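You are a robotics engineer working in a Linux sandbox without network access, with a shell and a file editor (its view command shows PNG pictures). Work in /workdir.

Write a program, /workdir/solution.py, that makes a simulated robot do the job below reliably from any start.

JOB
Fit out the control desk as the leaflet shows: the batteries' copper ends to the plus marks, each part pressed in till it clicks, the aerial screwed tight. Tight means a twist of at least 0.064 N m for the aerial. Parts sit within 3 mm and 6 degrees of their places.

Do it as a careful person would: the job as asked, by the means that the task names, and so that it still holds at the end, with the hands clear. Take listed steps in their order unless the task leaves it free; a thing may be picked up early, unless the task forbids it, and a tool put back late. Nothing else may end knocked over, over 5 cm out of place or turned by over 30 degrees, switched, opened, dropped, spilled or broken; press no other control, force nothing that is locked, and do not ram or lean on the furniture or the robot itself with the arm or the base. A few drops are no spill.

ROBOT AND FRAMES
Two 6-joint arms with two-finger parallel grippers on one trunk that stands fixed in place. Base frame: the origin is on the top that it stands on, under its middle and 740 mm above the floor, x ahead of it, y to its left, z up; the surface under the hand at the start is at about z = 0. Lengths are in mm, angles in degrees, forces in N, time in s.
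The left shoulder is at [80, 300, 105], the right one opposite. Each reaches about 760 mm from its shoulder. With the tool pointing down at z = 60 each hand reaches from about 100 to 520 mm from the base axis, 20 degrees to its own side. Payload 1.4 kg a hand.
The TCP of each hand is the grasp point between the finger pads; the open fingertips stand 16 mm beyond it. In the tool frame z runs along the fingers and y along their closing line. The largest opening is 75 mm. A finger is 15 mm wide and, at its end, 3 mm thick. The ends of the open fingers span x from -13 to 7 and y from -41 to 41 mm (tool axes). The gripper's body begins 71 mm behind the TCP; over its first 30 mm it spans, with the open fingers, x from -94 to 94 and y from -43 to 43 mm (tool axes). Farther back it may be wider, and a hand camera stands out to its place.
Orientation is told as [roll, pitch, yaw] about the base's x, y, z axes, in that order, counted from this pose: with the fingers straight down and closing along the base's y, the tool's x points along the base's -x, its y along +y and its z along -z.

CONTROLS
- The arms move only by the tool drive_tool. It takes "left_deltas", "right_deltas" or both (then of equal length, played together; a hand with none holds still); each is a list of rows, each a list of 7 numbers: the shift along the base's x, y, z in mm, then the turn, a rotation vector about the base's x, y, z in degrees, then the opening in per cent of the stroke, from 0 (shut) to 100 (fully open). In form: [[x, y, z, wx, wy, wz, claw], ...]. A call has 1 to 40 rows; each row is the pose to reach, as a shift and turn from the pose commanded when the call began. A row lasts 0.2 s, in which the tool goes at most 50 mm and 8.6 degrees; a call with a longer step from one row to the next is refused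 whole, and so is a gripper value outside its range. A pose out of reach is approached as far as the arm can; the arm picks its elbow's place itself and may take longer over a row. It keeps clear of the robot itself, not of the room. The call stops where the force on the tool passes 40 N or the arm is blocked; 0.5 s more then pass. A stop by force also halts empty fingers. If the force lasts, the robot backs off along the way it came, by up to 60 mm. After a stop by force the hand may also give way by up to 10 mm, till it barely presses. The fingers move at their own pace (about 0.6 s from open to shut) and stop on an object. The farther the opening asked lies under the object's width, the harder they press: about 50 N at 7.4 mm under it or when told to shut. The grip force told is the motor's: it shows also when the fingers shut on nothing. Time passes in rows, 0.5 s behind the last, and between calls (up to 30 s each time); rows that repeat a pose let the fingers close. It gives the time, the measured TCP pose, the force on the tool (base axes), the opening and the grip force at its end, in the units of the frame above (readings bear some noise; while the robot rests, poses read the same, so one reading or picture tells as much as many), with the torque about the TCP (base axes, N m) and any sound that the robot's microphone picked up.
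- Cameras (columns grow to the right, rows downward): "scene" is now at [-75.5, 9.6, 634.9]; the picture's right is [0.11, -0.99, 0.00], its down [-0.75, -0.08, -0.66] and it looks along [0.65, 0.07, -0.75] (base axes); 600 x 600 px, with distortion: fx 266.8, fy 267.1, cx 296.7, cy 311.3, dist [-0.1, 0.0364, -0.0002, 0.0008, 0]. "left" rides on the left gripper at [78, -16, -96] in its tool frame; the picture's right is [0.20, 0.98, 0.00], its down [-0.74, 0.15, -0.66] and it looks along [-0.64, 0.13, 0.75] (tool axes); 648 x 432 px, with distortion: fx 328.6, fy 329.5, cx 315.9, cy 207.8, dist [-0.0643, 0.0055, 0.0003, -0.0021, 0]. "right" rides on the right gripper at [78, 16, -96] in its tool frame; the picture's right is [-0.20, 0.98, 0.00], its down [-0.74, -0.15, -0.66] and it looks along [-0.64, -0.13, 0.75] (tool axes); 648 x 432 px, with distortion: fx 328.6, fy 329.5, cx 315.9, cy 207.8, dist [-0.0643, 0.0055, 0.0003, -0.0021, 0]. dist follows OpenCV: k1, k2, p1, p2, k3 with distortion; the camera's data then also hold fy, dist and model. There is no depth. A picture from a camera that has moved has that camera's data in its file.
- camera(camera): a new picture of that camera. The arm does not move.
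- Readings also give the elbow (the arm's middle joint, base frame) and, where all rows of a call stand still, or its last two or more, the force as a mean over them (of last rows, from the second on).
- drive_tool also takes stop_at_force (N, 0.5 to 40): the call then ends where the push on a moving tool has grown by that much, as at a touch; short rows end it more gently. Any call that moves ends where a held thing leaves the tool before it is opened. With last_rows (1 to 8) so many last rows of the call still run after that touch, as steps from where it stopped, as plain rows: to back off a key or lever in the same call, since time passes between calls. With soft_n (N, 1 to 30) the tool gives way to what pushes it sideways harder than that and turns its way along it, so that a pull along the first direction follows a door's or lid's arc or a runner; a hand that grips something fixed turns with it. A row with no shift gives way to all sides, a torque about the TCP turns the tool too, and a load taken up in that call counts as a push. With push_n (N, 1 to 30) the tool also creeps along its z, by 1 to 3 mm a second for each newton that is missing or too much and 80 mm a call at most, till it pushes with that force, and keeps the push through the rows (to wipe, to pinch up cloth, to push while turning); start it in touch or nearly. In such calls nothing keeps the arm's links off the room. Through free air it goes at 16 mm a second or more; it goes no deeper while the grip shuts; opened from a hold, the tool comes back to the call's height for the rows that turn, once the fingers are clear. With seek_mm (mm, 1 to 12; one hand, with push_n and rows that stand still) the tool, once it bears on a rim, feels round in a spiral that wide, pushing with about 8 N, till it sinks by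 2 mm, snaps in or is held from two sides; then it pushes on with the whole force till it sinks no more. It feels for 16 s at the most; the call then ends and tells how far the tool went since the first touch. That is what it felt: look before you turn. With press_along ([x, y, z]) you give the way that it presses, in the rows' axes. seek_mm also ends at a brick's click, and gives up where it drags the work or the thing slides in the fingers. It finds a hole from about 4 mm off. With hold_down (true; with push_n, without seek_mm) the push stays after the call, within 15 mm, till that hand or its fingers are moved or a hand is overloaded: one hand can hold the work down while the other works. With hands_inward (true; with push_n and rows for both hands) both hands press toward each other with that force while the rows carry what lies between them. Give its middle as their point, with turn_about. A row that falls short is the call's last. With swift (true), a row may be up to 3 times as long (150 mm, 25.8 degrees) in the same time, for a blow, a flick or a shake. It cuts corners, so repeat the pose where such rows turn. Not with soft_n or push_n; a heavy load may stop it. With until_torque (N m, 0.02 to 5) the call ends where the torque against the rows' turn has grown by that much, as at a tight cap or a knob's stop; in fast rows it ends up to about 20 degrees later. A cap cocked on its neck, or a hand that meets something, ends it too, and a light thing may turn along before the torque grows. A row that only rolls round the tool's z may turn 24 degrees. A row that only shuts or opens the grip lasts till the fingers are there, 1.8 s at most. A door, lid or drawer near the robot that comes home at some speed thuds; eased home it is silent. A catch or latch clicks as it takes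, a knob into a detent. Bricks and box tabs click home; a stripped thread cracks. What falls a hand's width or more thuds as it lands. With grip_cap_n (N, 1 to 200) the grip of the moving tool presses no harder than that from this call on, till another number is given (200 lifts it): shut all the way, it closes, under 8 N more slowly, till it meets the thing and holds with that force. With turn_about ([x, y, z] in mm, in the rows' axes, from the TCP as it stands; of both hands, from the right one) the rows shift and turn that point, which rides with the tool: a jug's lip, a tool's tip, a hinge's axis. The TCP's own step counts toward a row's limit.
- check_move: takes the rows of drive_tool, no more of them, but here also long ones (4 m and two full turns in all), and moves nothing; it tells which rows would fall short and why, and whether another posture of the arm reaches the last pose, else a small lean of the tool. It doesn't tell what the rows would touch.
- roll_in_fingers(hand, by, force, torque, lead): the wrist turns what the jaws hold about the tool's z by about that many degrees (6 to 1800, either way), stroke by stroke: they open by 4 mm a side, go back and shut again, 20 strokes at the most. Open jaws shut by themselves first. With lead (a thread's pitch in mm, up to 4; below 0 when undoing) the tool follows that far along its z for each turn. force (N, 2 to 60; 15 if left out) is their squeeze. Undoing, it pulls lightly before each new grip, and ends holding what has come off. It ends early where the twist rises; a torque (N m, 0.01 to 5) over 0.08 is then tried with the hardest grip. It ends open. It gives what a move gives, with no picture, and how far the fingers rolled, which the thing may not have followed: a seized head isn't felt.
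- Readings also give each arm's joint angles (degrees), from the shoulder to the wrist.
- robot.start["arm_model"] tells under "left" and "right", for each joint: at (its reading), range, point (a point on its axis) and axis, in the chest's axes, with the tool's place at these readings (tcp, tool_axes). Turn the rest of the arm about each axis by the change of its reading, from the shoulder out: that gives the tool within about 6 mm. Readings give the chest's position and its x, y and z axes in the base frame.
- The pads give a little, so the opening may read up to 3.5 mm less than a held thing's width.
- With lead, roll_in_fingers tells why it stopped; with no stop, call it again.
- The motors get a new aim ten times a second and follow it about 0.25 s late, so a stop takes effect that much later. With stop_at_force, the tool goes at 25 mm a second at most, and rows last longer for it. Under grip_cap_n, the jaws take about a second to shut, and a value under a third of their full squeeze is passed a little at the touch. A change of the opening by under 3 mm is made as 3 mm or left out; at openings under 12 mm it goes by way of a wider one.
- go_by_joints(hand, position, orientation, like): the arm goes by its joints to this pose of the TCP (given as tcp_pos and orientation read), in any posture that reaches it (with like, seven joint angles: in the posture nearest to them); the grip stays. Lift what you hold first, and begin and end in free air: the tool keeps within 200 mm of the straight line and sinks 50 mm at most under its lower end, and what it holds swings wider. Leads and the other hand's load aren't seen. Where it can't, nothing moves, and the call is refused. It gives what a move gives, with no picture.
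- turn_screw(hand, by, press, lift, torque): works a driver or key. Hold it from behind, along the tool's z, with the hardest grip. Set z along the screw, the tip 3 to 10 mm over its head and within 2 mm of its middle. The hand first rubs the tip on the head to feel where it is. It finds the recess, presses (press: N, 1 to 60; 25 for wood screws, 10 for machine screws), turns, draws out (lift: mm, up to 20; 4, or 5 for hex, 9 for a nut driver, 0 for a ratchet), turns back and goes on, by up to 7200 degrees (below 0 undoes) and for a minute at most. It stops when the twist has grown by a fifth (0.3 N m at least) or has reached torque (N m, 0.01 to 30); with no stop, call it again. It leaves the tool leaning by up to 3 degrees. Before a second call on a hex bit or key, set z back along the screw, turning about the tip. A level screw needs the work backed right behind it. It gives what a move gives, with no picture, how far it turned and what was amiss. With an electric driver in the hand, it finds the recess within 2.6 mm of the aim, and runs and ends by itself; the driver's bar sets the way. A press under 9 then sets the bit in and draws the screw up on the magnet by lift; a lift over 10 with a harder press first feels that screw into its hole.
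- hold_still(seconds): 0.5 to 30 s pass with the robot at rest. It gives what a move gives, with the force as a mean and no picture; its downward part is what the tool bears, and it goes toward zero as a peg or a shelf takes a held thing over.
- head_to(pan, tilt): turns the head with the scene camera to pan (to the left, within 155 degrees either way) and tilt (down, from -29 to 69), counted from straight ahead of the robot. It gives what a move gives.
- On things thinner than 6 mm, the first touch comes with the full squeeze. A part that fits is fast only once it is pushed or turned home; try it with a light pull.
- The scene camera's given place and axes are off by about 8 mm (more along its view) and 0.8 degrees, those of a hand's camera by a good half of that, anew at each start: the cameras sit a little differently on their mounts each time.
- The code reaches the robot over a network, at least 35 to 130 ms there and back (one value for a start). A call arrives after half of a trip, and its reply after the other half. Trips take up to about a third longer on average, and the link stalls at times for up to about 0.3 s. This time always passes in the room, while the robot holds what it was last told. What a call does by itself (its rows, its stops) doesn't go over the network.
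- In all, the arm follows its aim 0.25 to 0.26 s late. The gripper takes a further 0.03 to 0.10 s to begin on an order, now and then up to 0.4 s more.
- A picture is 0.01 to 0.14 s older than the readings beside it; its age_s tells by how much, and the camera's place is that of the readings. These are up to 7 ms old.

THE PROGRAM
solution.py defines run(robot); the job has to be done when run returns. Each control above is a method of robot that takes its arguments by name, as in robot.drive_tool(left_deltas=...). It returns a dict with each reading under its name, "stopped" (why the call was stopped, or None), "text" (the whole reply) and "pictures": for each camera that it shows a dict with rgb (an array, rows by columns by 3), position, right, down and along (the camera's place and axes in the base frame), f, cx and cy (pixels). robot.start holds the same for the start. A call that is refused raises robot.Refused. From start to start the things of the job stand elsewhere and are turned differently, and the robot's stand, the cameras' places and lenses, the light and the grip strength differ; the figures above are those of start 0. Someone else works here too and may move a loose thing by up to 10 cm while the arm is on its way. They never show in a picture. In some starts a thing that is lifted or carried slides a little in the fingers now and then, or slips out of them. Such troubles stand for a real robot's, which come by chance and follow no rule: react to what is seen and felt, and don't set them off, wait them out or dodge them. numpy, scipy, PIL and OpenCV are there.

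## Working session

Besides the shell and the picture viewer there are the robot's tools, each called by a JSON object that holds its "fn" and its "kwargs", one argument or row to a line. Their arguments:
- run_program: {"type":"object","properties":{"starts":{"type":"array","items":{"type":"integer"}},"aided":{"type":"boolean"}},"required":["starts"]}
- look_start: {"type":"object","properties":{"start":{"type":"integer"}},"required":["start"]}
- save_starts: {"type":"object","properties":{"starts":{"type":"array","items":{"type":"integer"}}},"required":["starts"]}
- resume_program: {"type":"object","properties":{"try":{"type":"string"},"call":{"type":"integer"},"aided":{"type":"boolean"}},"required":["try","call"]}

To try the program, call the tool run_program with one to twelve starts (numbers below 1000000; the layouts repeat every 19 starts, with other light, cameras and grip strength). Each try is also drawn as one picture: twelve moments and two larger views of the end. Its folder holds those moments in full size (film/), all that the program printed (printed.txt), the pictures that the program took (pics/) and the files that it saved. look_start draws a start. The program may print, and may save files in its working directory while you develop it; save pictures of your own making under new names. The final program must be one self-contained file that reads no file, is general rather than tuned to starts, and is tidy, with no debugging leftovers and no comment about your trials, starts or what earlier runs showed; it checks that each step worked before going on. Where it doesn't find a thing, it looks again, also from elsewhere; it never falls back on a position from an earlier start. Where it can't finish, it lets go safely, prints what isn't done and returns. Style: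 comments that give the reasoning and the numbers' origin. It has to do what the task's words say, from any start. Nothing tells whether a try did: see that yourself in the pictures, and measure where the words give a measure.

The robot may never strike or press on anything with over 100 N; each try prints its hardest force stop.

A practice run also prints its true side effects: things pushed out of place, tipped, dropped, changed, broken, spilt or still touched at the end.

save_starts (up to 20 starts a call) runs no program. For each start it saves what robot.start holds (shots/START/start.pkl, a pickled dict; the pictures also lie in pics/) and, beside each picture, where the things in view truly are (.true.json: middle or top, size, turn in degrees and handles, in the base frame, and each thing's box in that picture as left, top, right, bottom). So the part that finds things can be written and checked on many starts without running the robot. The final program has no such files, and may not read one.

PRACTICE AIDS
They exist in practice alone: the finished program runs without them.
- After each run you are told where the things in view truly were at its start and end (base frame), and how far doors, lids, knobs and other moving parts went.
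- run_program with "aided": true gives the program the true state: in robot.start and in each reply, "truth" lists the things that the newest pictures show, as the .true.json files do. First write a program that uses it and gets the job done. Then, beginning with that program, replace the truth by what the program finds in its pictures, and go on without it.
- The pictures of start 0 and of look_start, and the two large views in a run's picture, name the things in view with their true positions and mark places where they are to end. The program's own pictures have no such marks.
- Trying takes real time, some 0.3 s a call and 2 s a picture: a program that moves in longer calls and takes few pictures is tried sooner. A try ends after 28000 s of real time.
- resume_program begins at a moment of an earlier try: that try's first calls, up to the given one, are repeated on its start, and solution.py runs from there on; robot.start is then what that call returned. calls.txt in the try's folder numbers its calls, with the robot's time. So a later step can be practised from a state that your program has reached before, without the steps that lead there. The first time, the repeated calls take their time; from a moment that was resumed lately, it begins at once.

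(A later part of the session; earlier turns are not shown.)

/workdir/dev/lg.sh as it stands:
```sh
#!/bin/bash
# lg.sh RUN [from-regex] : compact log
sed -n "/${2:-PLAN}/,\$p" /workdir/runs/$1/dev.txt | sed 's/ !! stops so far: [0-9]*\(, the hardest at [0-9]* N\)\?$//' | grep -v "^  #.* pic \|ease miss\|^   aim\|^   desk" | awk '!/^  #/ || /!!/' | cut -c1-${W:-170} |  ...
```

{"fn": "run_program", "kwargs": {
  "starts": [40,43,44,45,47,48,49,51,53,54,55,56]
}}

```text
start 40: the program ran to its end; ended at 778 s after 575 calls; force stops 0; side effects: none; picture: runs/018_start40/film.png
truly, at the start (base frame, mm): control desk middle [306.0, 102.0, 35.0], turned -19.0 degrees; battery middle [255.0, 295.0, 16.0], turned 90.0 degrees; battery middle [301.0, 295.0, 16.0], turned -90.0 degrees; battery middle [365.0, 270.0, 16.0], turned 45.0 degrees; battery cover middle [397.0, -219.0, 20.0], turned 179.0 degrees; radio module middle [292.0, -171.0, 26.0], turned -75.0 degrees; trim knob middle [222.0, -95.0, 19.0], turned -147.0 degrees; arming plug middle [244.0, -143.0, 18.0], turned 94.0 degrees; joystick module middle [450.0, 298.0, 25.0], turned -30.0 degrees; joystick module middle [314.0, -87.0, 25.0], turned 150.0 degrees; aerial middle [350.0, 368.0, 55.0], turned -90.0 degrees; teal t-shirt middle [293.0, -411.0, 32.0], its own corners (two of the hem, then the upper outer ends) [[214.0, -415.0, 1.0], [286.0, -407.0, 1.0], [342.0, -509.0, 1.0], [238.0, -334.0, 1.0]], the middle of its top edge [377.0, -433.0, 5.0], 21% lying open; radio board middle [320.0, 90.0, 12.0], turned -90.0 degrees; control desk leaflet middle [592.0, 63.0, 133.0], turned -91.0 degrees; duster middle [281.0, 614.0, 18.0], its own corners [[375.0, 666.0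, 5.0], [372.0, 579.0, 10.0], [190.0, 607.0, 1.0], [243.0, 700.0, 1.0]], 25% lying open
truly, at the end (base frame, mm): control desk middle [306.0, 102.0, 35.0], turned -19.0 degrees; battery cover middle [300.0, 85.0, 52.0], turned 161.0 degrees; radio module middle [290.0, 156.0, 50.0], turned -19.0 degrees; trim knob middle [352.0, 133.0, 59.0], turned 32.0 degrees; arming plug middle [403.0, 116.0, 52.0], turned 78.0 degrees; joystick module middle [384.0, 57.0, 62.0], turned -19.0 degrees; joystick module middle [216.0, 114.0, 62.0], turned -109.0 degrees; aerial middle [235.0, 173.0, 96.0], turned -71.0 degrees; teal t-shirt middle [293.0, -411.0, 32.0], its own corners (two of the hem, then the upper outer ends) [[214.0, -415.0, 1.0], [286.0, -407.0, 1.0], [342.0, -509.0, 1.0], [238.0, -334.0, 1.0]], the middle of its top edge [377.0, -433.0, 5.0], 21% lying open; duster middle [281.0, 614.0, 18.0], its own corners [[375.0, 666.0, 5.0], [372.0, 579.0, 10.0], [190.0, 607.0, 1.0], [243.0, 700.0, 1.0]], 25% lying open
battery: the arm can't get that close to itself
The desk is fitted out.
t 777.7 cpu 98 pics 106

start 43: the program ran to its end; ended at 850 s after 619 calls; force stops 0; side effects: none; picture: runs/018_start43/film.png
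truly, at the start (base frame, mm): control desk middle [208.0, -41.0, 35.0], turned -33.0 degrees; battery middle [128.0, 152.0, 16.0], turned 28.0 degrees; battery middle [191.0, 239.0, 16.0], turned 116.0 degrees; battery middle [378.0, 77.0, 16.0], turned -101.0 degrees; battery middle [309.0, 148.0, 16.0], turned 43.0 degrees; battery cover middle [345.0, -282.0, 20.0], turned -87.0 degrees; radio module middle [242.0, -321.0, 26.0], turned -75.0 degrees; trim knob middle [162.0, -230.0, 19.0], turned -90.0 degrees; arming plug middle [171.0, -342.0, 18.0], turned 124.0 degrees; joystick module middle [399.0, -26.0, 25.0], turned -110.0 degrees; joystick module middle [396.0, -107.0, 25.0], turned 124.0 degrees; aerial middle [300.0, 218.0, 55.0], turned -90.0 degrees; duster middle [231.0, 464.0, 18.0], its own corners [[325.0, 516.0, 5.0], [322.0, 429.0, 10.0], [140.0, 457.0, 1.0], [193.0, 550.0, 1.0]], 25% lying open; radio board middle [270.0, -60.0, 12.0], turned -90.0 degrees; teal t-shirt middle [243.0, -561.0, 32.0], its own corners (two of the hem, then the upper outer ends) [[164.0, -565.0, 1.0], [236.0, -557.0, 1.0], [292.0, -659.0, 1.0], [188.0, -484.0, 1.0]], the middle of its top edge [327.0, -583.0, 5.0], 21% lying open; control desk leaflet middle [552.0, 5.0, 133.0], turned -91.0 degrees
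truly, at the end (base frame, mm): control desk middle [208.0, -40.0, 35.0], turned -34.0 degrees; battery cover middle [198.0, -55.0, 52.0], turned -34.0 degrees; radio module middle [207.0, 16.0, 50.0], turned -34.0 degrees; trim knob middle [261.0, -22.0, 59.0], turned -29.0 degrees; arming plug middle [306.0, -52.0, 52.0], turned 89.0 degrees; joystick module middle [272.0, -104.0, 61.0], turned 56.0 degrees; joystick module middle [124.0, -6.0, 61.0], turned 56.0 degrees; aerial middle [158.0, 47.0, 96.0], turned -46.0 degrees; duster middle [231.0, 464.0, 18.0], its own corners [[325.0, 516.0, 5.0], [322.0, 429.0, 10.0], [140.0, 457.0, 1.0], [193.0, 550.0, 1.0]], 25% lying open; teal t-shirt middle [243.0, -561.0, 32.0], its own corners (two of the hem, then the upper outer ends) [[164.0, -565.0, 1.0], [236.0, -557.0, 1.0], [292.0, -659.0, 1.0], [188.0, -484.0, 1.0]], the middle of its top edge [327.0, -583.0, 5.0], 21% lying open
battery: stopped in row 7 (left hand): the held thing left the tool; the commanded pose is now the measured one
battery: the battery has slipped out of the fingers
battery: the arm can't get that close to itself
battery: the arm can't get that close to itself
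battery: the arm can't get that close to itself
battery: the arm can't get that close to itself
The desk is fitted out.
t 850.0 cpu 109 pics 112

start 44: the program ran to its end; ended at 976 s after 751 calls; force stops 0; side effects: none; picture: runs/018_start44/film.png
truly, at the start (base frame, mm): control desk middle [330.0, -10.0, 35.0], turned -90.0 degrees; battery middle [145.0, 159.0, 7.0], turned 59.0 degrees; battery middle [255.0, 195.0, 16.0], turned 90.0 degrees; battery middle [459.0, 60.0, 16.0], turned 58.0 degrees; battery middle [462.0, 189.0, 16.0], turned 99.0 degrees; battery cover middle [395.0, -232.0, 20.0], turned -87.0 degrees; radio module middle [292.0, -271.0, 26.0], turned -75.0 degrees; trim knob middle [212.0, -180.0, 19.0], turned -90.0 degrees; arming plug middle [220.0, -289.0, 18.0], turned -127.0 degrees; joystick module middle [367.0, 197.0, 25.0], turned 7.0 degrees; joystick module middle [285.0, -195.0, 37.0], turned -102.0 degrees; aerial middle [350.0, 268.0, 55.0], turned -90.0 degrees; teal t-shirt middle [293.0, -511.0, 32.0], its own corners (two of the hem, then the upper outer ends) [[214.0, -515.0, 1.0], [286.0, -507.0, 1.0], [342.0, -609.0, 1.0], [238.0, -434.0, 1.0]], the middle of its top edge [377.0, -533.0, 5.0], 21% lying open; duster middle [281.0, 514.0, 18.0], its own corners [[375.0, 566.0, 5.0], [372.0, 479.0, 10.0], [190.0, 507.0, 1.0], [243.0, 600.0, 1.0]], 25% lying open; control desk leaflet middle [605.0, -68.0, 133.0], turned -89.0 degrees; radio board middle [320.0, -10.0, 12.0], turned -90.0 degrees
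truly, at the end (base frame, mm): control desk middle [330.0, -10.0, 35.0], turned -90.0 degrees; battery cover middle [312.0, -10.0, 52.0], turned -90.0 degrees; radio module middle [376.0, 22.0, 50.0], turned -90.0 degrees; trim knob middle [374.0, -44.0, 59.0], turned -107.0 degrees; arming plug middle [374.0, -98.0, 52.0], turned -84.0 degrees; joystick module middle [312.0, -99.0, 61.0], turned -89.0 degrees; joystick module middle [312.0, 78.0, 62.0], turned 0.0 degrees; aerial middle [374.0, 80.0, 96.0], turned 124.0 degrees; teal t-shirt middle [293.0, -511.0, 32.0], its own corners (two of the hem, then the upper outer ends) [[214.0, -515.0, 1.0], [286.0, -507.0, 1.0], [342.0, -609.0, 1.0], [238.0, -434.0, 1.0]], the middle of its top edge [377.0, -533.0, 5.0], 21% lying open; duster middle [281.0, 514.0, 18.0], its own corners [[375.0, 566.0, 5.0], [372.0, 479.0, 10.0], [190.0, 507.0, 1.0], [243.0, 600.0, 1.0]], 25% lying open
aerial: the aerial doesn't go onto its stud
aerial: the desk isn't where it was
aerial: the desk isn't where it was
aerial: the desk isn't where it was
aerial: the desk isn't where it was
aerial: the desk isn't where it was
The desk is fitted out.
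t 976.3 cpu 117 pics 142

start 45: the program ran to its end; ended at 945 s after 696 calls; force stops 1, the hardest at 40 N; side effects: none; picture: runs/018_start45/film.png
truly, at the start (base frame, mm): control desk middle [320.0, 13.0, 35.0], turned 28.0 degrees; battery middle [199.0, 327.0, 16.0], turned 101.0 degrees; battery middle [255.0, 245.0, 16.0], turned 90.0 degrees; battery middle [315.0, 161.0, 16.0], turned -178.0 degrees; battery middle [404.0, 236.0, 16.0], turned -111.0 degrees; battery cover middle [430.0, -266.0, 20.0], turned 179.0 degrees; radio module middle [249.0, -221.0, 22.0], turned 80.0 degrees; trim knob middle [212.0, -130.0, 19.0], turned -90.0 degrees; arming plug middle [257.0, -129.0, 18.0], turned 79.0 degrees; joystick module middle [416.0, 174.0, 25.0], turned 129.0 degrees; joystick module middle [318.0, -140.0, 25.0], turned -29.0 degrees; aerial middle [350.0, 318.0, 55.0], turned -90.0 degrees; teal t-shirt middle [293.0, -461.0, 32.0], its own corners (two of the hem, then the upper outer ends) [[214.0, -465.0, 1.0], [286.0, -457.0, 1.0], [342.0, -559.0, 1.0], [238.0, -384.0, 1.0]], the middle of its top edge [377.0, -483.0, 5.0], 21% lying open; radio board middle [320.0, 40.0, 12.0], turned -90.0 degrees; duster middle [281.0, 564.0, 18.0], its own corners [[375.0, 616.0, 5.0], [372.0, 529.0, 10.0], [190.0, 557.0, 1.0], [243.0, 650.0, 1.0]], 25% lying open; control desk leaflet middle [599.0, 15.0, 133.0], turned -90.0 degrees
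truly, at the end (base frame, mm): control desk middle [318.0, 13.0, 35.0], turned 28.0 degrees; battery cover middle [327.0, -3.0, 52.0], turned -152.0 degrees; radio module middle [268.0, 39.0, 50.0], turned 28.0 degrees; trim knob middle [327.0, 68.0, 59.0], turned -120.0 degrees; arming plug middle [375.0, 93.0, 52.0], turned -175.0 degrees; joystick module middle [249.0, -45.0, 61.0], turned 118.0 degrees; joystick module middle [406.0, 39.0, 62.0], turned 118.0 degrees; aerial middle [218.0, 9.0, 96.0], turned 102.0 degrees; teal t-shirt middle [293.0, -461.0, 32.0], its own corners (two of the hem, then the upper outer ends) [[214.0, -465.0, 1.0], [286.0, -457.0, 1.0], [342.0, -559.0, 1.0], [238.0, -384.0, 1.0]], the middle of its top edge [377.0, -483.0, 5.0], 21% lying open; duster middle [281.0, 564.0, 18.0], its own corners [[375.0, 616.0, 5.0], [372.0, 529.0, 10.0], [190.0, 557.0, 1.0], [243.0, 650.0, 1.0]], 25% lying open
joystick module: the arm fell short of a pose
joystick module: the arm can't get that close to itself
The desk is fitted out.
t 945.0 cpu 119 pics 127

start 47: the program ran to its end; ended at 1147 s after 896 calls; force stops 0; side effects: none; picture: runs/018_start47/film.png
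truly, at the start (base frame, mm): control desk middle [261.0, 36.0, 35.0], turned -110.0 degrees; battery middle [161.0, 321.0, 14.0], turned -179.0 degrees; battery middle [255.0, 245.0, 16.0], turned 90.0 degrees; battery middle [433.0, -7.0, 16.0], turned 88.0 degrees; battery middle [312.0, 240.0, 16.0], turned -12.0 degrees; battery cover middle [421.0, -210.0, 20.0], turned -88.0 degrees; radio module middle [290.0, -237.0, 22.0], turned -120.0 degrees; trim knob middle [212.0, -130.0, 19.0], turned -90.0 degrees; arming plug middle [207.0, -166.0, 18.0], turned 84.0 degrees; joystick module middle [401.0, 205.0, 25.0], turned -148.0 degrees; joystick module middle [269.0, -134.0, 25.0], turned 122.0 degrees; aerial middle [350.0, 318.0, 55.0], turned -90.0 degrees; teal t-shirt middle [293.0, -461.0, 32.0], its own corners (two of the hem, then the upper outer ends) [[214.0, -465.0, 1.0], [286.0, -457.0, 1.0], [342.0, -559.0, 1.0], [238.0, -384.0, 1.0]], the middle of its top edge [377.0, -483.0, 5.0], 21% lying open; radio board middle [320.0, 40.0, 12.0], turned -90.0 degrees; control desk leaflet middle [600.0, 77.0, 133.0], turned -92.0 degrees; duster middle [281.0, 564.0, 18.0], its own corners [[375.0, 616.0, 5.0], [372.0, 529.0, 10.0], [190.0, 557.0, 1.0], [243.0, 650.0, 1.0]], 25% lying open
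truly, at the end (base frame, mm): control desk middle [257.0, 33.0, 35.0], turned -113.0 degrees; battery cover middle [240.0, 40.0, 52.0], turned -113.0 degrees; radio module middle [311.0, 45.0, 50.0], turned -112.0 degrees; trim knob middle [284.0, -15.0, 59.0], turned -178.0 degrees; arming plug middle [263.0, -65.0, 52.0], turned -88.0 degrees; joystick module middle [274.0, 121.0, 62.0], turned -23.0 degrees; joystick module middle [206.0, -42.0, 61.0], turned -112.0 degrees; aerial middle [332.0, 99.0, 96.0], turned -18.0 degrees; teal t-shirt middle [293.0, -461.0, 32.0], its own corners (two of the hem, then the upper outer ends) [[214.0, -465.0, 1.0], [286.0, -457.0, 1.0], [342.0, -559.0, 1.0], [238.0, -384.0, 1.0]], the middle of its top edge [377.0, -483.0, 5.0], 21% lying open; duster middle [281.0, 564.0, 18.0], its own corners [[375.0, 616.0, 5.0], [372.0, 529.0, 10.0], [190.0, 557.0, 1.0], [243.0, 650.0, 1.0]], 25% lying open
battery: no battery is found that can be taken
battery: the arm can't get that close to itself
battery: the arm can't get that close to itself
battery: the arm can't get that close to itself
battery: no battery is found that can be taken
battery: the arm can't get that close to itself
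battery: the arm can't get that close to itself
battery: the arm can't get that close to itself
battery: the arm can't get that close to itself
battery cover: the battery cover isn't as it was last seen
battery cover: the battery cover isn't as it was last seen
arming plug: the arm can't push there
arming plug: the arm can't push there
arming plug: the arm can't push there
joystick module: the arm can't get that close to itself
The desk is fitted out.
t 1147.1 cpu 179 pics 154

start 48: the program ran to its end; ended at 1291 s after 818 calls; force stops 0; side effects: none; picture: runs/018_start48/film.png
truly, at the start (base frame, mm): control desk middle [330.0, 40.0, 35.0], turned -90.0 degrees; battery middle [205.0, 317.0, 16.0], turned -150.0 degrees; battery middle [255.0, 245.0, 16.0], turned 90.0 degrees; battery middle [446.0, 81.0, 16.0], turned 48.0 degrees; battery middle [410.0, 256.0, 16.0], turned -42.0 degrees; battery cover middle [416.0, -245.0, 20.0], turned -101.0 degrees; radio module middle [278.0, -239.0, 22.0], turned -122.0 degrees; trim knob middle [212.0, -130.0, 19.0], turned -90.0 degrees; arming plug middle [234.0, -191.0, 18.0], turned 49.0 degrees; joystick module middle [438.0, 154.0, 25.0], turned 140.0 degrees; joystick module middle [450.0, 21.0, 25.0], turned -82.0 degrees; aerial middle [350.0, 318.0, 55.0], turned -90.0 degrees; teal t-shirt middle [293.0, -461.0, 32.0], its own corners (two of the hem, then the upper outer ends) [[214.0, -465.0, 1.0], [286.0, -457.0, 1.0], [342.0, -559.0, 1.0], [238.0, -384.0, 1.0]], the middle of its top edge [377.0, -483.0, 5.0], 21% lying open; radio board middle [320.0, 40.0, 12.0], turned -90.0 degrees; duster middle [281.0, 564.0, 18.0], its own corners [[375.0, 616.0, 5.0],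 [372.0, 529.0, 10.0], [190.0, 557.0, 1.0], [243.0, 650.0, 1.0]], 25% lying open; control desk leaflet middle [598.0, 54.0, 133.0], turned -88.0 degrees
truly, at the end (base frame, mm): control desk middle [184.0, -123.0, 34.0], turned -151.0 degrees; battery cover middle [175.0, -108.0, 50.0], turned -151.0 degrees; radio module middle [234.0, -149.0, 51.0], turned -151.0 degrees; trim knob middle [175.0, -178.0, 57.0], turned 166.0 degrees; arming plug middle [128.0, -205.0, 49.0], turned -154.0 degrees; joystick module middle [216.0, -125.0, 78.0], turned 119.0 degrees; joystick module middle [180.0, -149.0, 77.0], turned 172.0 degrees; aerial middle [350.0, 318.0, 55.0], turned -90.0 degrees; teal t-shirt middle [293.0, -461.0, 32.0], its own corners (two of the hem, then the upper outer ends) [[214.0, -465.0, 1.0], [286.0, -457.0, 1.0], [342.0, -559.0, 1.0], [238.0, -384.0, 1.0]], the middle of its top edge [377.0, -483.0, 5.0], 21% lying open; duster middle [281.0, 564.0, 18.0], its own corners [[375.0, 616.0, 5.0], [372.0, 529.0, 10.0], [190.0, 557.0, 1.0], [243.0, 650.0, 1.0]], 25% lying open
battery: the battery isn't as it was last seen
battery: the arm can't get that close to itself
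joystick module: the desk isn't where it was
joystick module: the arm fell short of a pose
joystick module: the arm fell short of a pose
joystick module: the joystick module isn't as it was last seen
joystick module: the joystick module isn't as it was last seen
joystick module: the joystick module isn't as it was last seen
joystick module: the joystick module isn't as it was last seen
joystick module: the joystick module isn't as it was last seen
joystick module: no joystick module is found that can be taken
joystick module: the joystick module isn't as it was last seen
joystick module: the joystick module isn't as it was last seen
joystick module: the joystick module isn't as it was last seen
Not fitted: joystick module, joystick module, aerial
t 1290.5 cpu 167 pics 189

start 49: the program ran to its end; ended at 1055 s after 991 calls; force stops 0; side effects: none; picture: runs/018_start49/film.png
truly, at the start (base frame, mm): control desk middle [266.0, 74.0, 35.0], turned 3.0 degrees; battery middle [184.0, 303.0, 16.0], turned 163.0 degrees; battery middle [255.0, 386.0, 16.0], turned 165.0 degrees; battery middle [301.0, 345.0, 16.0], turned -90.0 degrees; battery middle [347.0, 345.0, 16.0], turned -90.0 degrees; battery cover middle [395.0, -82.0, 20.0], turned -87.0 degrees; radio module middle [292.0, -121.0, 26.0], turned -75.0 degrees; trim knob middle [208.0, -49.0, 19.0], turned 85.0 degrees; arming plug middle [240.0, -103.0, 18.0], turned 4.0 degrees; joystick module middle [451.0, 173.0, 25.0], turned 81.0 degrees; joystick module middle [304.0, 286.0, 25.0], turned 122.0 degrees; aerial middle [350.0, 418.0, 55.0], turned -90.0 degrees; teal t-shirt middle [293.0, -361.0, 32.0], its own corners (two of the hem, then the upper outer ends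) [[214.0, -365.0, 1.0], [286.0, -357.0, 1.0], [342.0, -459.0, 1.0], [238.0, -284.0, 1.0]], the middle of its top edge [377.0, -383.0, 5.0], 21% lying open; radio board middle [320.0, 140.0, 12.0], turned -90.0 degrees; control desk leaflet middle [603.0, 251.0, 133.0], turned -90.0 degrees; duster middle [281.0, 664.0, 18.0], its own corners [[375.0, 716.0, 5.0], [372.0, 629.0, 10.0], [190.0, 657.0, 1.0], [243.0, 750.0, 1.0]], 25% lying open
truly, at the end (base frame, mm): control desk middle [266.0, 74.0, 35.0], turned 3.0 degrees; battery cover middle [267.0, 56.0, 52.0], turned -177.0 degrees; radio module middle [232.0, 118.0, 50.0], turned 3.0 degrees; trim knob middle [298.0, 119.0, 59.0], turned 84.0 degrees; arming plug middle [352.0, 122.0, 52.0], turned -3.0 degrees; joystick module middle [451.0, 173.0, 25.0], turned 81.0 degrees; joystick module middle [387.0, 287.0, 25.0], turned -179.0 degrees; aerial middle [350.0, 418.0, 55.0], turned -90.0 degrees; teal t-shirt middle [293.0, -361.0, 32.0], its own corners (two of the hem, then the upper outer ends) [[214.0, -365.0, 1.0], [286.0, -357.0, 1.0], [342.0, -459.0, 1.0], [238.0, -284.0, 1.0]], the middle of its top edge [377.0, -383.0, 5.0], 21% lying open
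battery: the battery can't be fitted as it lies in the fingers
battery: the arm can't get that close to itself
battery: the arm can't get that close to itself
battery: the arm can't get that close to itself
battery: the arm can't get that close to itself
battery: the battery can't be fitted as it lies in the fingers
arming plug: the arming plug doesn't click home
arming plug: the arming plug can't be fitted as it lies in the fingers
joystick module: the arm can't get that close to itself
Not fitted: joystick module, joystick module, aerial
t 1055.4 cpu 138 pics 180

start 51: the program ran to its end; ended at 1018 s after 707 calls; force stops 0; side effects: none; picture: runs/018_start51/film.png
truly, at the start (base frame, mm): control desk middle [294.0, -78.0, 35.0], turned -89.0 degrees; battery middle [67.0, 163.0, 7.0], turned -165.0 degrees; battery middle [256.0, 169.0, 16.0], turned 90.0 degrees; battery middle [406.0, 156.0, 16.0], turned -106.0 degrees; battery middle [354.0, 109.0, 16.0], turned -14.0 degrees; battery cover middle [395.0, -282.0, 20.0], turned -87.0 degrees; radio module middle [296.0, -292.0, 22.0], turned 59.0 degrees; trim knob middle [221.0, -271.0, 19.0], turned 25.0 degrees; arming plug middle [212.0, -310.0, 28.0], turned -90.0 degrees; joystick module middle [449.0, -34.0, 25.0], turned 158.0 degrees; joystick module middle [414.0, -184.0, 25.0], turned -11.0 degrees; aerial middle [350.0, 218.0, 55.0], turned -90.0 degrees; duster middle [281.0, 464.0, 18.0], its own corners [[375.0, 516.0, 5.0], [372.0, 429.0, 10.0], [190.0, 457.0, 1.0], [243.0, 550.0, 1.0]], 25% lying open; radio board middle [320.0, -60.0, 12.0], turned -90.0 degrees; teal t-shirt middle [293.0, -561.0, 32.0], its own corners (two of the hem, then the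 upper outer ends) [[214.0, -565.0, 1.0], [286.0, -557.0, 1.0], [342.0, -659.0, 1.0], [238.0, -484.0, 1.0]], the middle of its top edge [377.0, -583.0, 5.0], 21% lying open; control desk leaflet middle [604.0, -53.0, 133.0], turned -89.0 degrees
truly, at the end (base frame, mm): control desk middle [294.0, -77.0, 35.0], turned -89.0 degrees; battery cover middle [276.0, -77.0, 52.0], turned 91.0 degrees; radio module middle [339.0, -44.0, 51.0], turned -89.0 degrees; trim knob middle [338.0, -110.0, 59.0], turned -45.0 degrees; arming plug middle [339.0, -164.0, 52.0], turned -149.0 degrees; joystick module middle [274.0, 12.0, 61.0], turned -179.0 degrees; joystick module middle [277.0, -166.0, 61.0], turned -89.0 degrees; aerial middle [336.0, 14.0, 96.0], turned 144.0 degrees; duster middle [281.0, 464.0, 18.0], its own corners [[375.0, 516.0, 5.0], [372.0, 429.0, 10.0], [190.0, 457.0, 1.0], [243.0, 550.0, 1.0]], 25% lying open; teal t-shirt middle [293.0, -561.0, 32.0], its own corners (two of the hem, then the upper outer ends) [[214.0, -565.0, 1.0], [286.0, -557.0, 1.0], [342.0, -659.0, 1.0], [238.0, -484.0, 1.0]], the middle of its top edge [377.0, -583.0, 5.0], 21% lying open
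battery: the arm can't get that close to itself
battery: the arm can't get that close to itself
radio module: the radio module isn't as it was last seen
aerial: the desk isn't where it was
The desk is fitted out.
t 1018.0 cpu 132 pics 137

start 53: the program ran to its end; ended at 1178 s after 954 calls; force stops 1, the hardest at 40 N; side effects: none; picture: runs/018_start53/film.png
truly, at the start (base frame, mm): control desk middle [282.0, 32.0, 35.0], turned -64.0 degrees; battery middle [196.0, 320.0, 16.0], turned -60.0 degrees; battery middle [255.0, 245.0, 16.0], turned 90.0 degrees; battery middle [501.0, 149.0, 7.0], turned 92.0 degrees; battery middle [469.0, 241.0, 16.0], turned -91.0 degrees; battery cover middle [405.0, -263.0, 20.0], turned 40.0 degrees; radio module middle [292.0, -221.0, 26.0], turned -75.0 degrees; trim knob middle [223.0, -154.0, 19.0], turned 144.0 degrees; arming plug middle [239.0, -222.0, 18.0], turned 136.0 degrees; joystick module middle [393.0, 250.0, 25.0], turned -74.0 degrees; joystick module middle [455.0, -50.0, 25.0], turned 17.0 degrees; aerial middle [350.0, 318.0, 55.0], turned -90.0 degrees; teal t-shirt middle [293.0, -461.0, 32.0], its own corners (two of the hem, then the upper outer ends) [[214.0, -465.0, 1.0], [286.0, -457.0, 1.0], [342.0, -559.0, 1.0], [238.0, -384.0, 1.0]], the middle of its top edge [377.0, -483.0, 5.0], 21% lying open; control desk leaflet middle [605.0, 91.0, 133.0], turned -88.0 degrees; radio board middle [320.0, 40.0, 12.0], turned -90.0 degrees; duster middle [281.0, 564.0, 18.0], its own corners [[375.0, 616.0, 5.0], [372.0, 529.0, 10.0], [190.0, 557.0, 1.0], [243.0, 650.0, 1.0]], 25% lying open
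truly, at the end (base frame, mm): control desk middle [282.0, 32.0, 35.0], turned -64.0 degrees; battery cover middle [265.0, 24.0, 52.0], turned 116.0 degrees; radio module middle [309.0, 81.0, 50.0], turned -65.0 degrees; trim knob middle [336.0, 21.0, 59.0], turned 136.0 degrees; arming plug middle [359.0, -28.0, 52.0], turned -72.0 degrees; joystick module middle [304.0, -56.0, 62.0], turned -154.0 degrees; joystick module middle [227.0, 105.0, 62.0], turned 26.0 degrees; aerial middle [282.0, 132.0, 96.0], turned -18.0 degrees; teal t-shirt middle [293.0, -461.0, 32.0], its own corners (two of the hem, then the upper outer ends) [[214.0, -465.0, 1.0], [286.0, -457.0, 1.0], [342.0, -559.0, 1.0], [238.0, -384.0, 1.0]], the middle of its top edge [377.0, -483.0, 5.0], 21% lying open; duster middle [281.0, 564.0, 18.0], its own corners [[375.0, 616.0, 5.0], [372.0, 529.0, 10.0], [190.0, 557.0, 1.0], [243.0, 650.0, 1.0]], 25% lying open
battery: the arm can't get that close to itself
battery: the battery isn't as it was last seen
arming plug: the arming plug isn't seen in the fingers
joystick module: the desk isn't where it was
The desk is fitted out.
t 1178.1 cpu 135 pics 171

start 54: the program ran to its end; ended at 878 s after 659 calls; force stops 0; side effects: none; picture: runs/018_start54/film.png
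truly, at the start (base frame, mm): control desk middle [289.0, 115.0, 35.0], turned 28.0 degrees; battery middle [127.0, 471.0, 7.0], turned 134.0 degrees; battery middle [246.0, 375.0, 16.0], turned -132.0 degrees; battery middle [456.0, 337.0, 16.0], turned 127.0 degrees; battery middle [468.0, 190.0, 16.0], turned -77.0 degrees; battery cover middle [417.0, -158.0, 20.0], turned 2.0 degrees; radio module middle [286.0, -87.0, 22.0], turned 106.0 degrees; trim knob middle [212.0, -30.0, 19.0], turned -90.0 degrees; arming plug middle [212.0, -110.0, 28.0], turned -90.0 degrees; joystick module middle [333.0, 289.0, 25.0], turned 175.0 degrees; joystick module middle [353.0, -62.0, 25.0], turned 148.0 degrees; aerial middle [350.0, 418.0, 55.0], turned -90.0 degrees; teal t-shirt middle [293.0, -361.0, 32.0], its own corners (two of the hem, then the upper outer ends) [[214.0, -365.0, 1.0], [286.0, -357.0, 1.0], [342.0, -459.0, 1.0], [238.0, -284.0, 1.0]], the middle of its top edge [377.0, -383.0, 5.0], 21% lying open; radio board middle [320.0, 140.0, 12.0], turned -90.0 degrees; control desk leaflet middle [608.0, 89.0, 133.0], turned -90.0 degrees; duster middle [281.0, 664.0, 18.0], its own corners [[375.0, 716.0, 5.0], [372.0, 629.0, 10.0], [190.0, 657.0, 1.0], [243.0, 750.0, 1.0]], 25% lying open
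truly, at the end (base frame, mm): control desk middle [289.0, 115.0, 35.0], turned 28.0 degrees; battery cover middle [297.0, 99.0, 52.0], turned 28.0 degrees; radio module middle [239.0, 141.0, 50.0], turned 28.0 degrees; trim knob middle [298.0, 170.0, 59.0], turned -79.0 degrees; arming plug middle [345.0, 195.0, 52.0], turned -66.0 degrees; joystick module middle [219.0, 57.0, 61.0], turned -62.0 degrees; joystick module middle [376.0, 141.0, 61.0], turned 118.0 degrees; aerial middle [189.0, 112.0, 96.0], turned -92.0 degrees; teal t-shirt middle [293.0, -361.0, 32.0], its own corners (two of the hem, then the upper outer ends) [[214.0, -365.0, 1.0], [286.0, -357.0, 1.0], [342.0, -459.0, 1.0], [238.0, -284.0, 1.0]], the middle of its top edge [377.0, -383.0, 5.0], 21% lying open
The desk is fitted out.
t 878.1 cpu 111 pics 123

start 55: the program ran to its end; ended at 2417 s after 2271 calls; force stops 6, the hardest at 46 N; side effects: co aerial is still touched; picture: runs/018_start55/film.png
truly, at the start (base frame, mm): control desk middle [271.0, 16.0, 35.0], turned -12.0 degrees; battery middle [206.0, 319.0, 16.0], turned -26.0 degrees; battery middle [248.0, 245.0, 16.0], turned 91.0 degrees; battery middle [294.0, 246.0, 16.0], turned -89.0 degrees; battery middle [287.0, 187.0, 16.0], turned 167.0 degrees; battery cover middle [404.0, -272.0, 19.0], turned -2.0 degrees; radio module middle [276.0, -223.0, 22.0], turned 127.0 degrees; trim knob middle [212.0, -131.0, 19.0], turned -89.0 degrees; arming plug middle [214.0, -211.0, 28.0], turned -89.0 degrees; joystick module middle [384.0, 169.0, 25.0], turned 76.0 degrees; joystick module middle [273.0, -117.0, 25.0], turned 137.0 degrees; aerial middle [341.0, 319.0, 55.0], turned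 -89.0 degrees; teal t-shirt middle [293.0, -461.0, 32.0], its own corners (two of the hem, then the upper outer ends) [[214.0, -465.0, 1.0], [286.0, -457.0, 1.0], [342.0, -559.0, 1.0], [238.0, -384.0, 1.0]], the middle of its top edge [377.0, -483.0, 5.0], 21% lying open; radio board middle [317.0, 41.0, 12.0], turned -89.0 degrees; duster middle [281.0, 564.0, 18.0], its own corners [[375.0, 616.0, 5.0], [372.0, 529.0, 10.0], [190.0, 557.0, 1.0], [243.0, 650.0, 1.0]], 25% lying open; control desk leaflet middle [601.0, 7.0, 133.0], turned -94.0 degrees
truly, at the end (base frame, mm): control desk middle [188.0, -13.0, 35.0], turned 58.0 degrees; battery cover middle [203.0, -23.0, 52.0], turned 58.0 degrees; radio module middle [132.0, -15.0, 50.0], turned 58.0 degrees; trim knob middle [169.0, 39.0, 59.0], turned 11.0 degrees; arming plug middle [198.0, 85.0, 52.0], turned 14.0 degrees; joystick module middle [156.0, -98.0, 61.0], turned 58.0 degrees; joystick module middle [251.0, 53.0, 61.0], turned 58.0 degrees; aerial middle [38.0, -47.0, 53.0], turned -107.0 degrees; teal t-shirt middle [293.0, -461.0, 32.0], its own corners (two of the hem, then the upper outer ends) [[214.0, -465.0, 1.0], [286.0, -457.0, 1.0], [342.0, -559.0, 1.0], [238.0, -384.0, 1.0]], the middle of its top edge [377.0, -483.0, 5.0], 21% lying open; duster middle [281.0, 564.0, 18.0], its own corners [[375.0, 616.0, 5.0], [372.0, 529.0, 10.0], [190.0, 557.0, 1.0], [243.0, 650.0, 1.0]], 25% lying open
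battery: the fingers met something on their way
battery: the arm fell short of a pose
battery: the battery isn't as it was last seen
radio module: there is no room to take the radio module that way
radio module: the radio module doesn't click home
radio module: the radio module doesn't click home
joystick module: the desk isn't where it was
joystick module: the joystick module doesn't click home
joystick module: stopped in row 1 (right hand): the force on the tool passed its limit at 41 N (the readings are from after the stop); the commanded pose is now the measured one
joystick module: stopped in row 5 (right hand): the force on the tool passed its limit at 46 N (the readings are from after the stop); the commanded pose is now the measured one
joystick module: the desk isn't where it was
aerial: the arm fell short of a pose
aerial: the desk isn't where it was
aerial: the aerial doesn't go onto its stud
aerial: the aerial can't be fitted as it lies in the fingers
aerial: the aerial doesn't go onto its stud
aerial: the desk isn't where it was
aerial: the aerial doesn't go onto its stud
aerial: the aerial hasn't stayed in its seat
aerial: no aerial is found that can be taken
aerial: the aerial isn't as it was last seen
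aerial: the aerial isn't as it was last seen
aerial: the aerial isn't as it was last seen
aerial: the aerial isn't as it was last seen
aerial: the aerial isn't as it was last seen
aerial: the arm can't get that close to itself
aerial: the arm can't get that close to itself
Not fitted: aerial
t 2417.1 cpu 359 pics 392

start 56: the program ran to its end; ended at 1731 s after 1242 calls; force stops 11, the hardest at 42 N; side effects: none; picture: runs/018_start56/film.png
truly, at the start (base frame, mm): control desk middle [325.0, -58.0, 35.0], turned -90.0 degrees; battery middle [107.0, 151.0, 7.0], turned -59.0 degrees; battery middle [251.0, 147.0, 16.0], turned 90.0 degrees; battery middle [367.0, 92.0, 16.0], turned 170.0 degrees; battery middle [369.0, 153.0, 16.0], turned -117.0 degrees; battery cover middle [389.0, -281.0, 20.0], turned -87.0 degrees; radio module middle [296.0, -305.0, 22.0], turned 110.0 degrees; trim knob middle [230.0, -276.0, 19.0], turned -13.0 degrees; arming plug middle [217.0, -338.0, 18.0], turned -83.0 degrees; joystick module middle [440.0, 93.0, 25.0], turned 54.0 degrees; joystick module middle [279.0, -243.0, 37.0], turned -102.0 degrees; aerial middle [346.0, 220.0, 55.0], turned -90.0 degrees; duster middle [281.0, 464.0, 18.0], its own corners [[375.0, 516.0, 5.0], [372.0, 429.0, 10.0], [190.0, 457.0, 1.0], [243.0, 550.0, 1.0]], 25% lying open; radio board middle [315.0, -58.0, 12.0], turned -90.0 degrees; teal t-shirt middle [293.0, -561.0, 32.0], its own corners (two of the hem, then the upper outer ends) [[214.0, -565.0, 1.0], [286.0, -557.0, 1.0], [342.0, -659.0, 1.0], [238.0, -484.0, 1.0]], the middle of its top edge [377.0, -583.0, 5.0], 21% lying open; control desk leaflet middle [605.0, -52.0, 133.0], turned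 -93.0 degrees
truly, at the end (base frame, mm): control desk middle [208.0, -167.0, 35.0], turned -113.0 degrees; battery cover middle [192.0, -160.0, 52.0], turned -113.0 degrees; radio module middle [263.0, -155.0, 50.0], turned -114.0 degrees; trim knob middle [236.0, -215.0, 59.0], turned -99.0 degrees; arming plug middle [215.0, -265.0, 53.0], turned -131.0 degrees; joystick module middle [377.0, -226.0, 37.0], turned -1.0 degrees; joystick module middle [223.0, -88.0, 54.0], turned -23.0 degrees; aerial middle [344.0, 215.0, 55.0], turned -91.0 degrees; duster middle [281.0, 464.0, 18.0], its own corners [[375.0, 516.0, 5.0], [372.0, 429.0, 10.0], [190.0, 457.0, 1.0], [243.0, 550.0, 1.0]], 25% lying open; teal t-shirt middle [293.0, -561.0, 32.0], its own corners (two of the hem, then the upper outer ends) [[214.0, -565.0, 1.0], [286.0, -557.0, 1.0], [342.0, -659.0, 1.0], [238.0, -484.0, 1.0]], the middle of its top edge [377.0, -583.0, 5.0], 21% lying open
battery: the fingers met something on their way
battery: the battery isn't as it was last seen
battery: the battery isn't as it was last seen
joystick module: the joystick module doesn't click home
joystick module: the desk isn't where it was
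joystick module: stopped in row 2 (right hand): the force on the tool passed its limit at 40 N (the readings are from after the stop); the commanded pose is now the measured one
joystick module: stopped in row 3 (right hand): the force on the tool passed its limit at 42 N (the readings are from after the stop); the commanded pose is now the measured one
joystick module: stopped in row 2 (right hand): the force on the tool passed its limit at 40 N (the readings are from after the stop); the commanded pose is now the measured one
joystick module: stopped in row 2 (right hand): the force on the tool passed its limit at 40 N (the readings are from after the stop); the commanded pose is now the measured one
joystick module: stopped in row 3 (right hand): the force on the tool passed its limit at 42 N (the readings are from after the stop); the commanded pose is now the measured one
joystick module: stopped in row 3 (right hand): the force on the tool passed its limit at 40 N (the readings are from after the stop); the commanded pose is now the measured one
joystick module: the joystick module can't be fitted as it lies in the fingers
joystick module: the joystick module can't be fitted as it lies in the fingers
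joystick module: stopped in row 2 (right hand): the force on the tool passed its limit at 40 N (the readings are from after the stop); the commanded pose is now the measured one
joystick module: stopped in row 2 (right hand): the force on the tool passed its limit at 40 N (the readings are from after the stop); the commanded pose is now the measured one
joystick module: stopped in row 2 (right hand): the force on the tool passed its limit at 42 N (the readings are from after the stop); the commanded pose is now the measured one
joystick module: stopped in row 2 (right hand): the force on the tool passed its limit at 41 N (the readings are from after the stop); the commanded pose is now the measured one
Not fitted: joystick module, joystick module, aerial
t 1730.9 cpu 180 pics 278
```

```bash
cd /workdir; dev/lg.sh 018_start48 "PLAN joy" | head -70
```

```text
PLAN joystick module [452.4  19.5  24.6] right 10 170.1 True
   hover joystick module [451.4  21.   24.6] moved [1.7 4.6] cost 12.12 score 0.95 rise -0.78
   load [ 0.7 -0.3 -0.5 -0.4 -0.   0.6] support 0.81 w 30.2
   load [0. 0. 0. 0. 0. 0.] support 0.63 w 30.2
   down [-0.9 -0.1 -1.5 -0.2 -0.1  0.2]
    found joystick module [ 341.2 -192.2   29.7] up [-0.   1.  -0.1] 0.5 ['joystick module']
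    found joystick module [ 341.  -188.4   22.1] up [ 0.  1. -0.] 0.97 ['joystick module']
PLAN joystick module [ 341.  -188.4   24.6] right 7 94.23 True
   hover joystick module [ 340.1 -185.6   24.9] moved [3.1 1.1] cost 6.85 score 0.97 rise -1.99
   load [0.5 0.  1.2 0.4 2.8 0.4] support 0.71 w 30.2
   load [0. 0. 0. 0. 0. 0.] support 0.53 w 30.2
   down [ 0.8  0.2 -0.2  0.4 -0.3 -0.1]
    found joystick module [ 418.8 -231.6   36.4] up [-0. -0.  1.] 0.93 ['joystick module']
PLAN joystick module [ 418.8 -231.6   37.1] right 2 57.66 False
   hover joystick module [ 417.6 -231.8   37.4] moved [1.2 1.7] cost 3.17 score 0.93 rise -3.06
   load [ 1.7 -0.1 -0.3  0.1  2.3  0.5] support 0.86 w 30.0
   load [0. 0. 0. 0. 0. 0.] support 0.49 w 30.0
   load [0. 0. 0. 0. 0. 0.] support 0.47 w 30.0
   load [0. 0. 0. 0. 0. 0.] support 0.6 w 30.0
   touch [-5.9 -1.  12.8  0.   1.7 -0.2] of 14 z 78.53
   chance 0.0
   load [0. 0. 0. 0. 0. 0.] support 0.47 w 30.0
   load [ 0.5  0.   0.1  0.   0.7 -0. ] support 0.65 w 30.0
   touch [ 0.8 -0.1  9.8 -0.  -0.4  0. ] of 14 z 74.18
   chance 0.95
  #536 drive r 4r [-16.  -17.  -16.7  -3.3   4.2  -1.2   0. ] t 749.3 [307.7 133.9  68.5] [  -3.3   11.9 -177.9] [1.7 3.7 1.9] 30.0 !! stops so far: 1 stopped in row 4 (r
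SETBACK the desk isn't where it was
scene again [212.7 280.1 177.8] 0.24
   load [-0.2  0.2 -2.2  0.3 -2.4  0.1] support 0.5 w 30.0
   down [ 5.6  4.  46.8  1.  -5.   2.1]
    doubt joystick module [ 214.7 -122.5   38.5] 0.08 0.13
  #558 drive r 4r [ 69.  -39.3  23.2  10.1  12.4  13.2 100. ] t 784.5 [ 202.9 -142.1  144.8] [  6.4  11.3 128.7] [ 0.2  0.5 -0.7] 40.1 !! right hand out of reach, approac
SETBACK the arm fell short of a pose
PLAN joystick module [441.7 153.9  24.7] left 11 167.52 True
   hover joystick module [443.2 152.4  24.6] moved [2.1 1.3] cost 4.66 score 0.89 rise -2.48
   load [ 0.1  0.1 -0.6  0.5  0.3  0. ] support 0.68 w 30.2
   load [0. 0. 0. 0. 0. 0.] support 0.77 w 30.2
   down [ 0.9 -1.  -1.6 -0.1  0.3 -0.1]
    found joystick module [243.1 309.1  22.5] up [-0.  1. -0.] 0.85 ['joystick module']
PLAN joystick module [243.1 309.1  24.9] right 5 130.95 True
   hover joystick module [243.2 310.1  26.4] moved [1.8 4.3] cost 20.58 score 0.85 rise 1.84
   load [-2.6 -0.1 -1.8  0.5 -3.5  0.3] support 0.8 w 30.2
   load [ 0.2 -0.   0.6 -0.  -1.3  0.1] support 0.6 w 30.2
   down [ 1.  -0.4 -0.9  0.6 -0.9 -0.2]
    found joystick module [ 343.2 -195.4   23.6] up [-0.  1.  0.] 0.87 ['joystick module']
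    found joystick module [ 339.3 -198.3   22.6] up [0. 1. 0.] 0.97 ['joystick module']
PLAN joystick module [ 339.2 -194.5   25.1] right 5 136.07 True
   hover joystick module [ 341.5 -194.5   26.4] moved [2.8 3.3] cost 10.06 score 0.97 rise -4.16
   load [-3.4 -0.1 -1.6  0.4 -3.5  0.1] support 0.8 w 30.2
   load [ 2.8  0.1 -1.   0.2 -1.1  0.1] support 0.72 w 30.2
   down [ 2.9 -1.2 42.8 -3.  -2.1  2.9]
  #662 drive r 6r [-18.3  28.1  30.   -0.    0.   -0.   52.9] t 955.2 [ 198.5 -111.1   80.6] [  4.   47.1 126.4] [ 0.5 -6.2 -0.4] 40.1 !! right hand out of reach, approac
SETBACK the arm fell short of a pose
  #665 drive r 6r [ 0.1  0.2 35.2 -0.   0.   0.  52.9] t 957.6 [ 198.7 -110.8   80.9] [  3.9  47.  126.3] [ 0.7  1.5 -1. ] 40.1 !! right hand out of reach, approached as 
    found joystick module [ 134.7 -152.3   28.1] up [-0. -0.  1.] 0.51 []
    found joystick module [ 197.3 -130.1   39.7] up [-0. -0.  1.] 0.49 []
PLAN joystick module [ 197.3 -130.1   37.2] left 0 34.18 False
    doubt joystick module [ 197.3 -130.1   37.2] 0.14 0.44
SETBACK the joystick module isn't as it was last seen
    doubt joystick module [ 134.7 -152.3   28.6] 0.02 0.11
    doubt joystick module [ 197.3 -130.1   37.2] 0.28 0.51
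    doubt joystick module [ 197.3 -130.1   37.2] 0.15 0.46
    found joystick module [ 217.1 -148.4   33.5] up [-0. -0.  1.] 0.53 []
    doubt joystick module [ 197.3 -130.1   37.2] 0.04 0.26
    doubt joystick module [ 217.1 -148.4   37.4] 0.01 0.03
    doubt joystick module [ 197.3 -130.1   37.2] 0.09 0.32
    found joystick module [ 152.8 -135.4   32.6] up [-0.1  0.1  1. ] 0.43 []
    found joystick module [ 188.9 -146.5   24.3] up [0. 1. 0.] 0.45 []
PLAN joystick module [ 152.8 -135.4   33.7] left 1 45.5 False
    doubt joystick module [ 152.8 -135.4   33.7] 0.01 0.08
```

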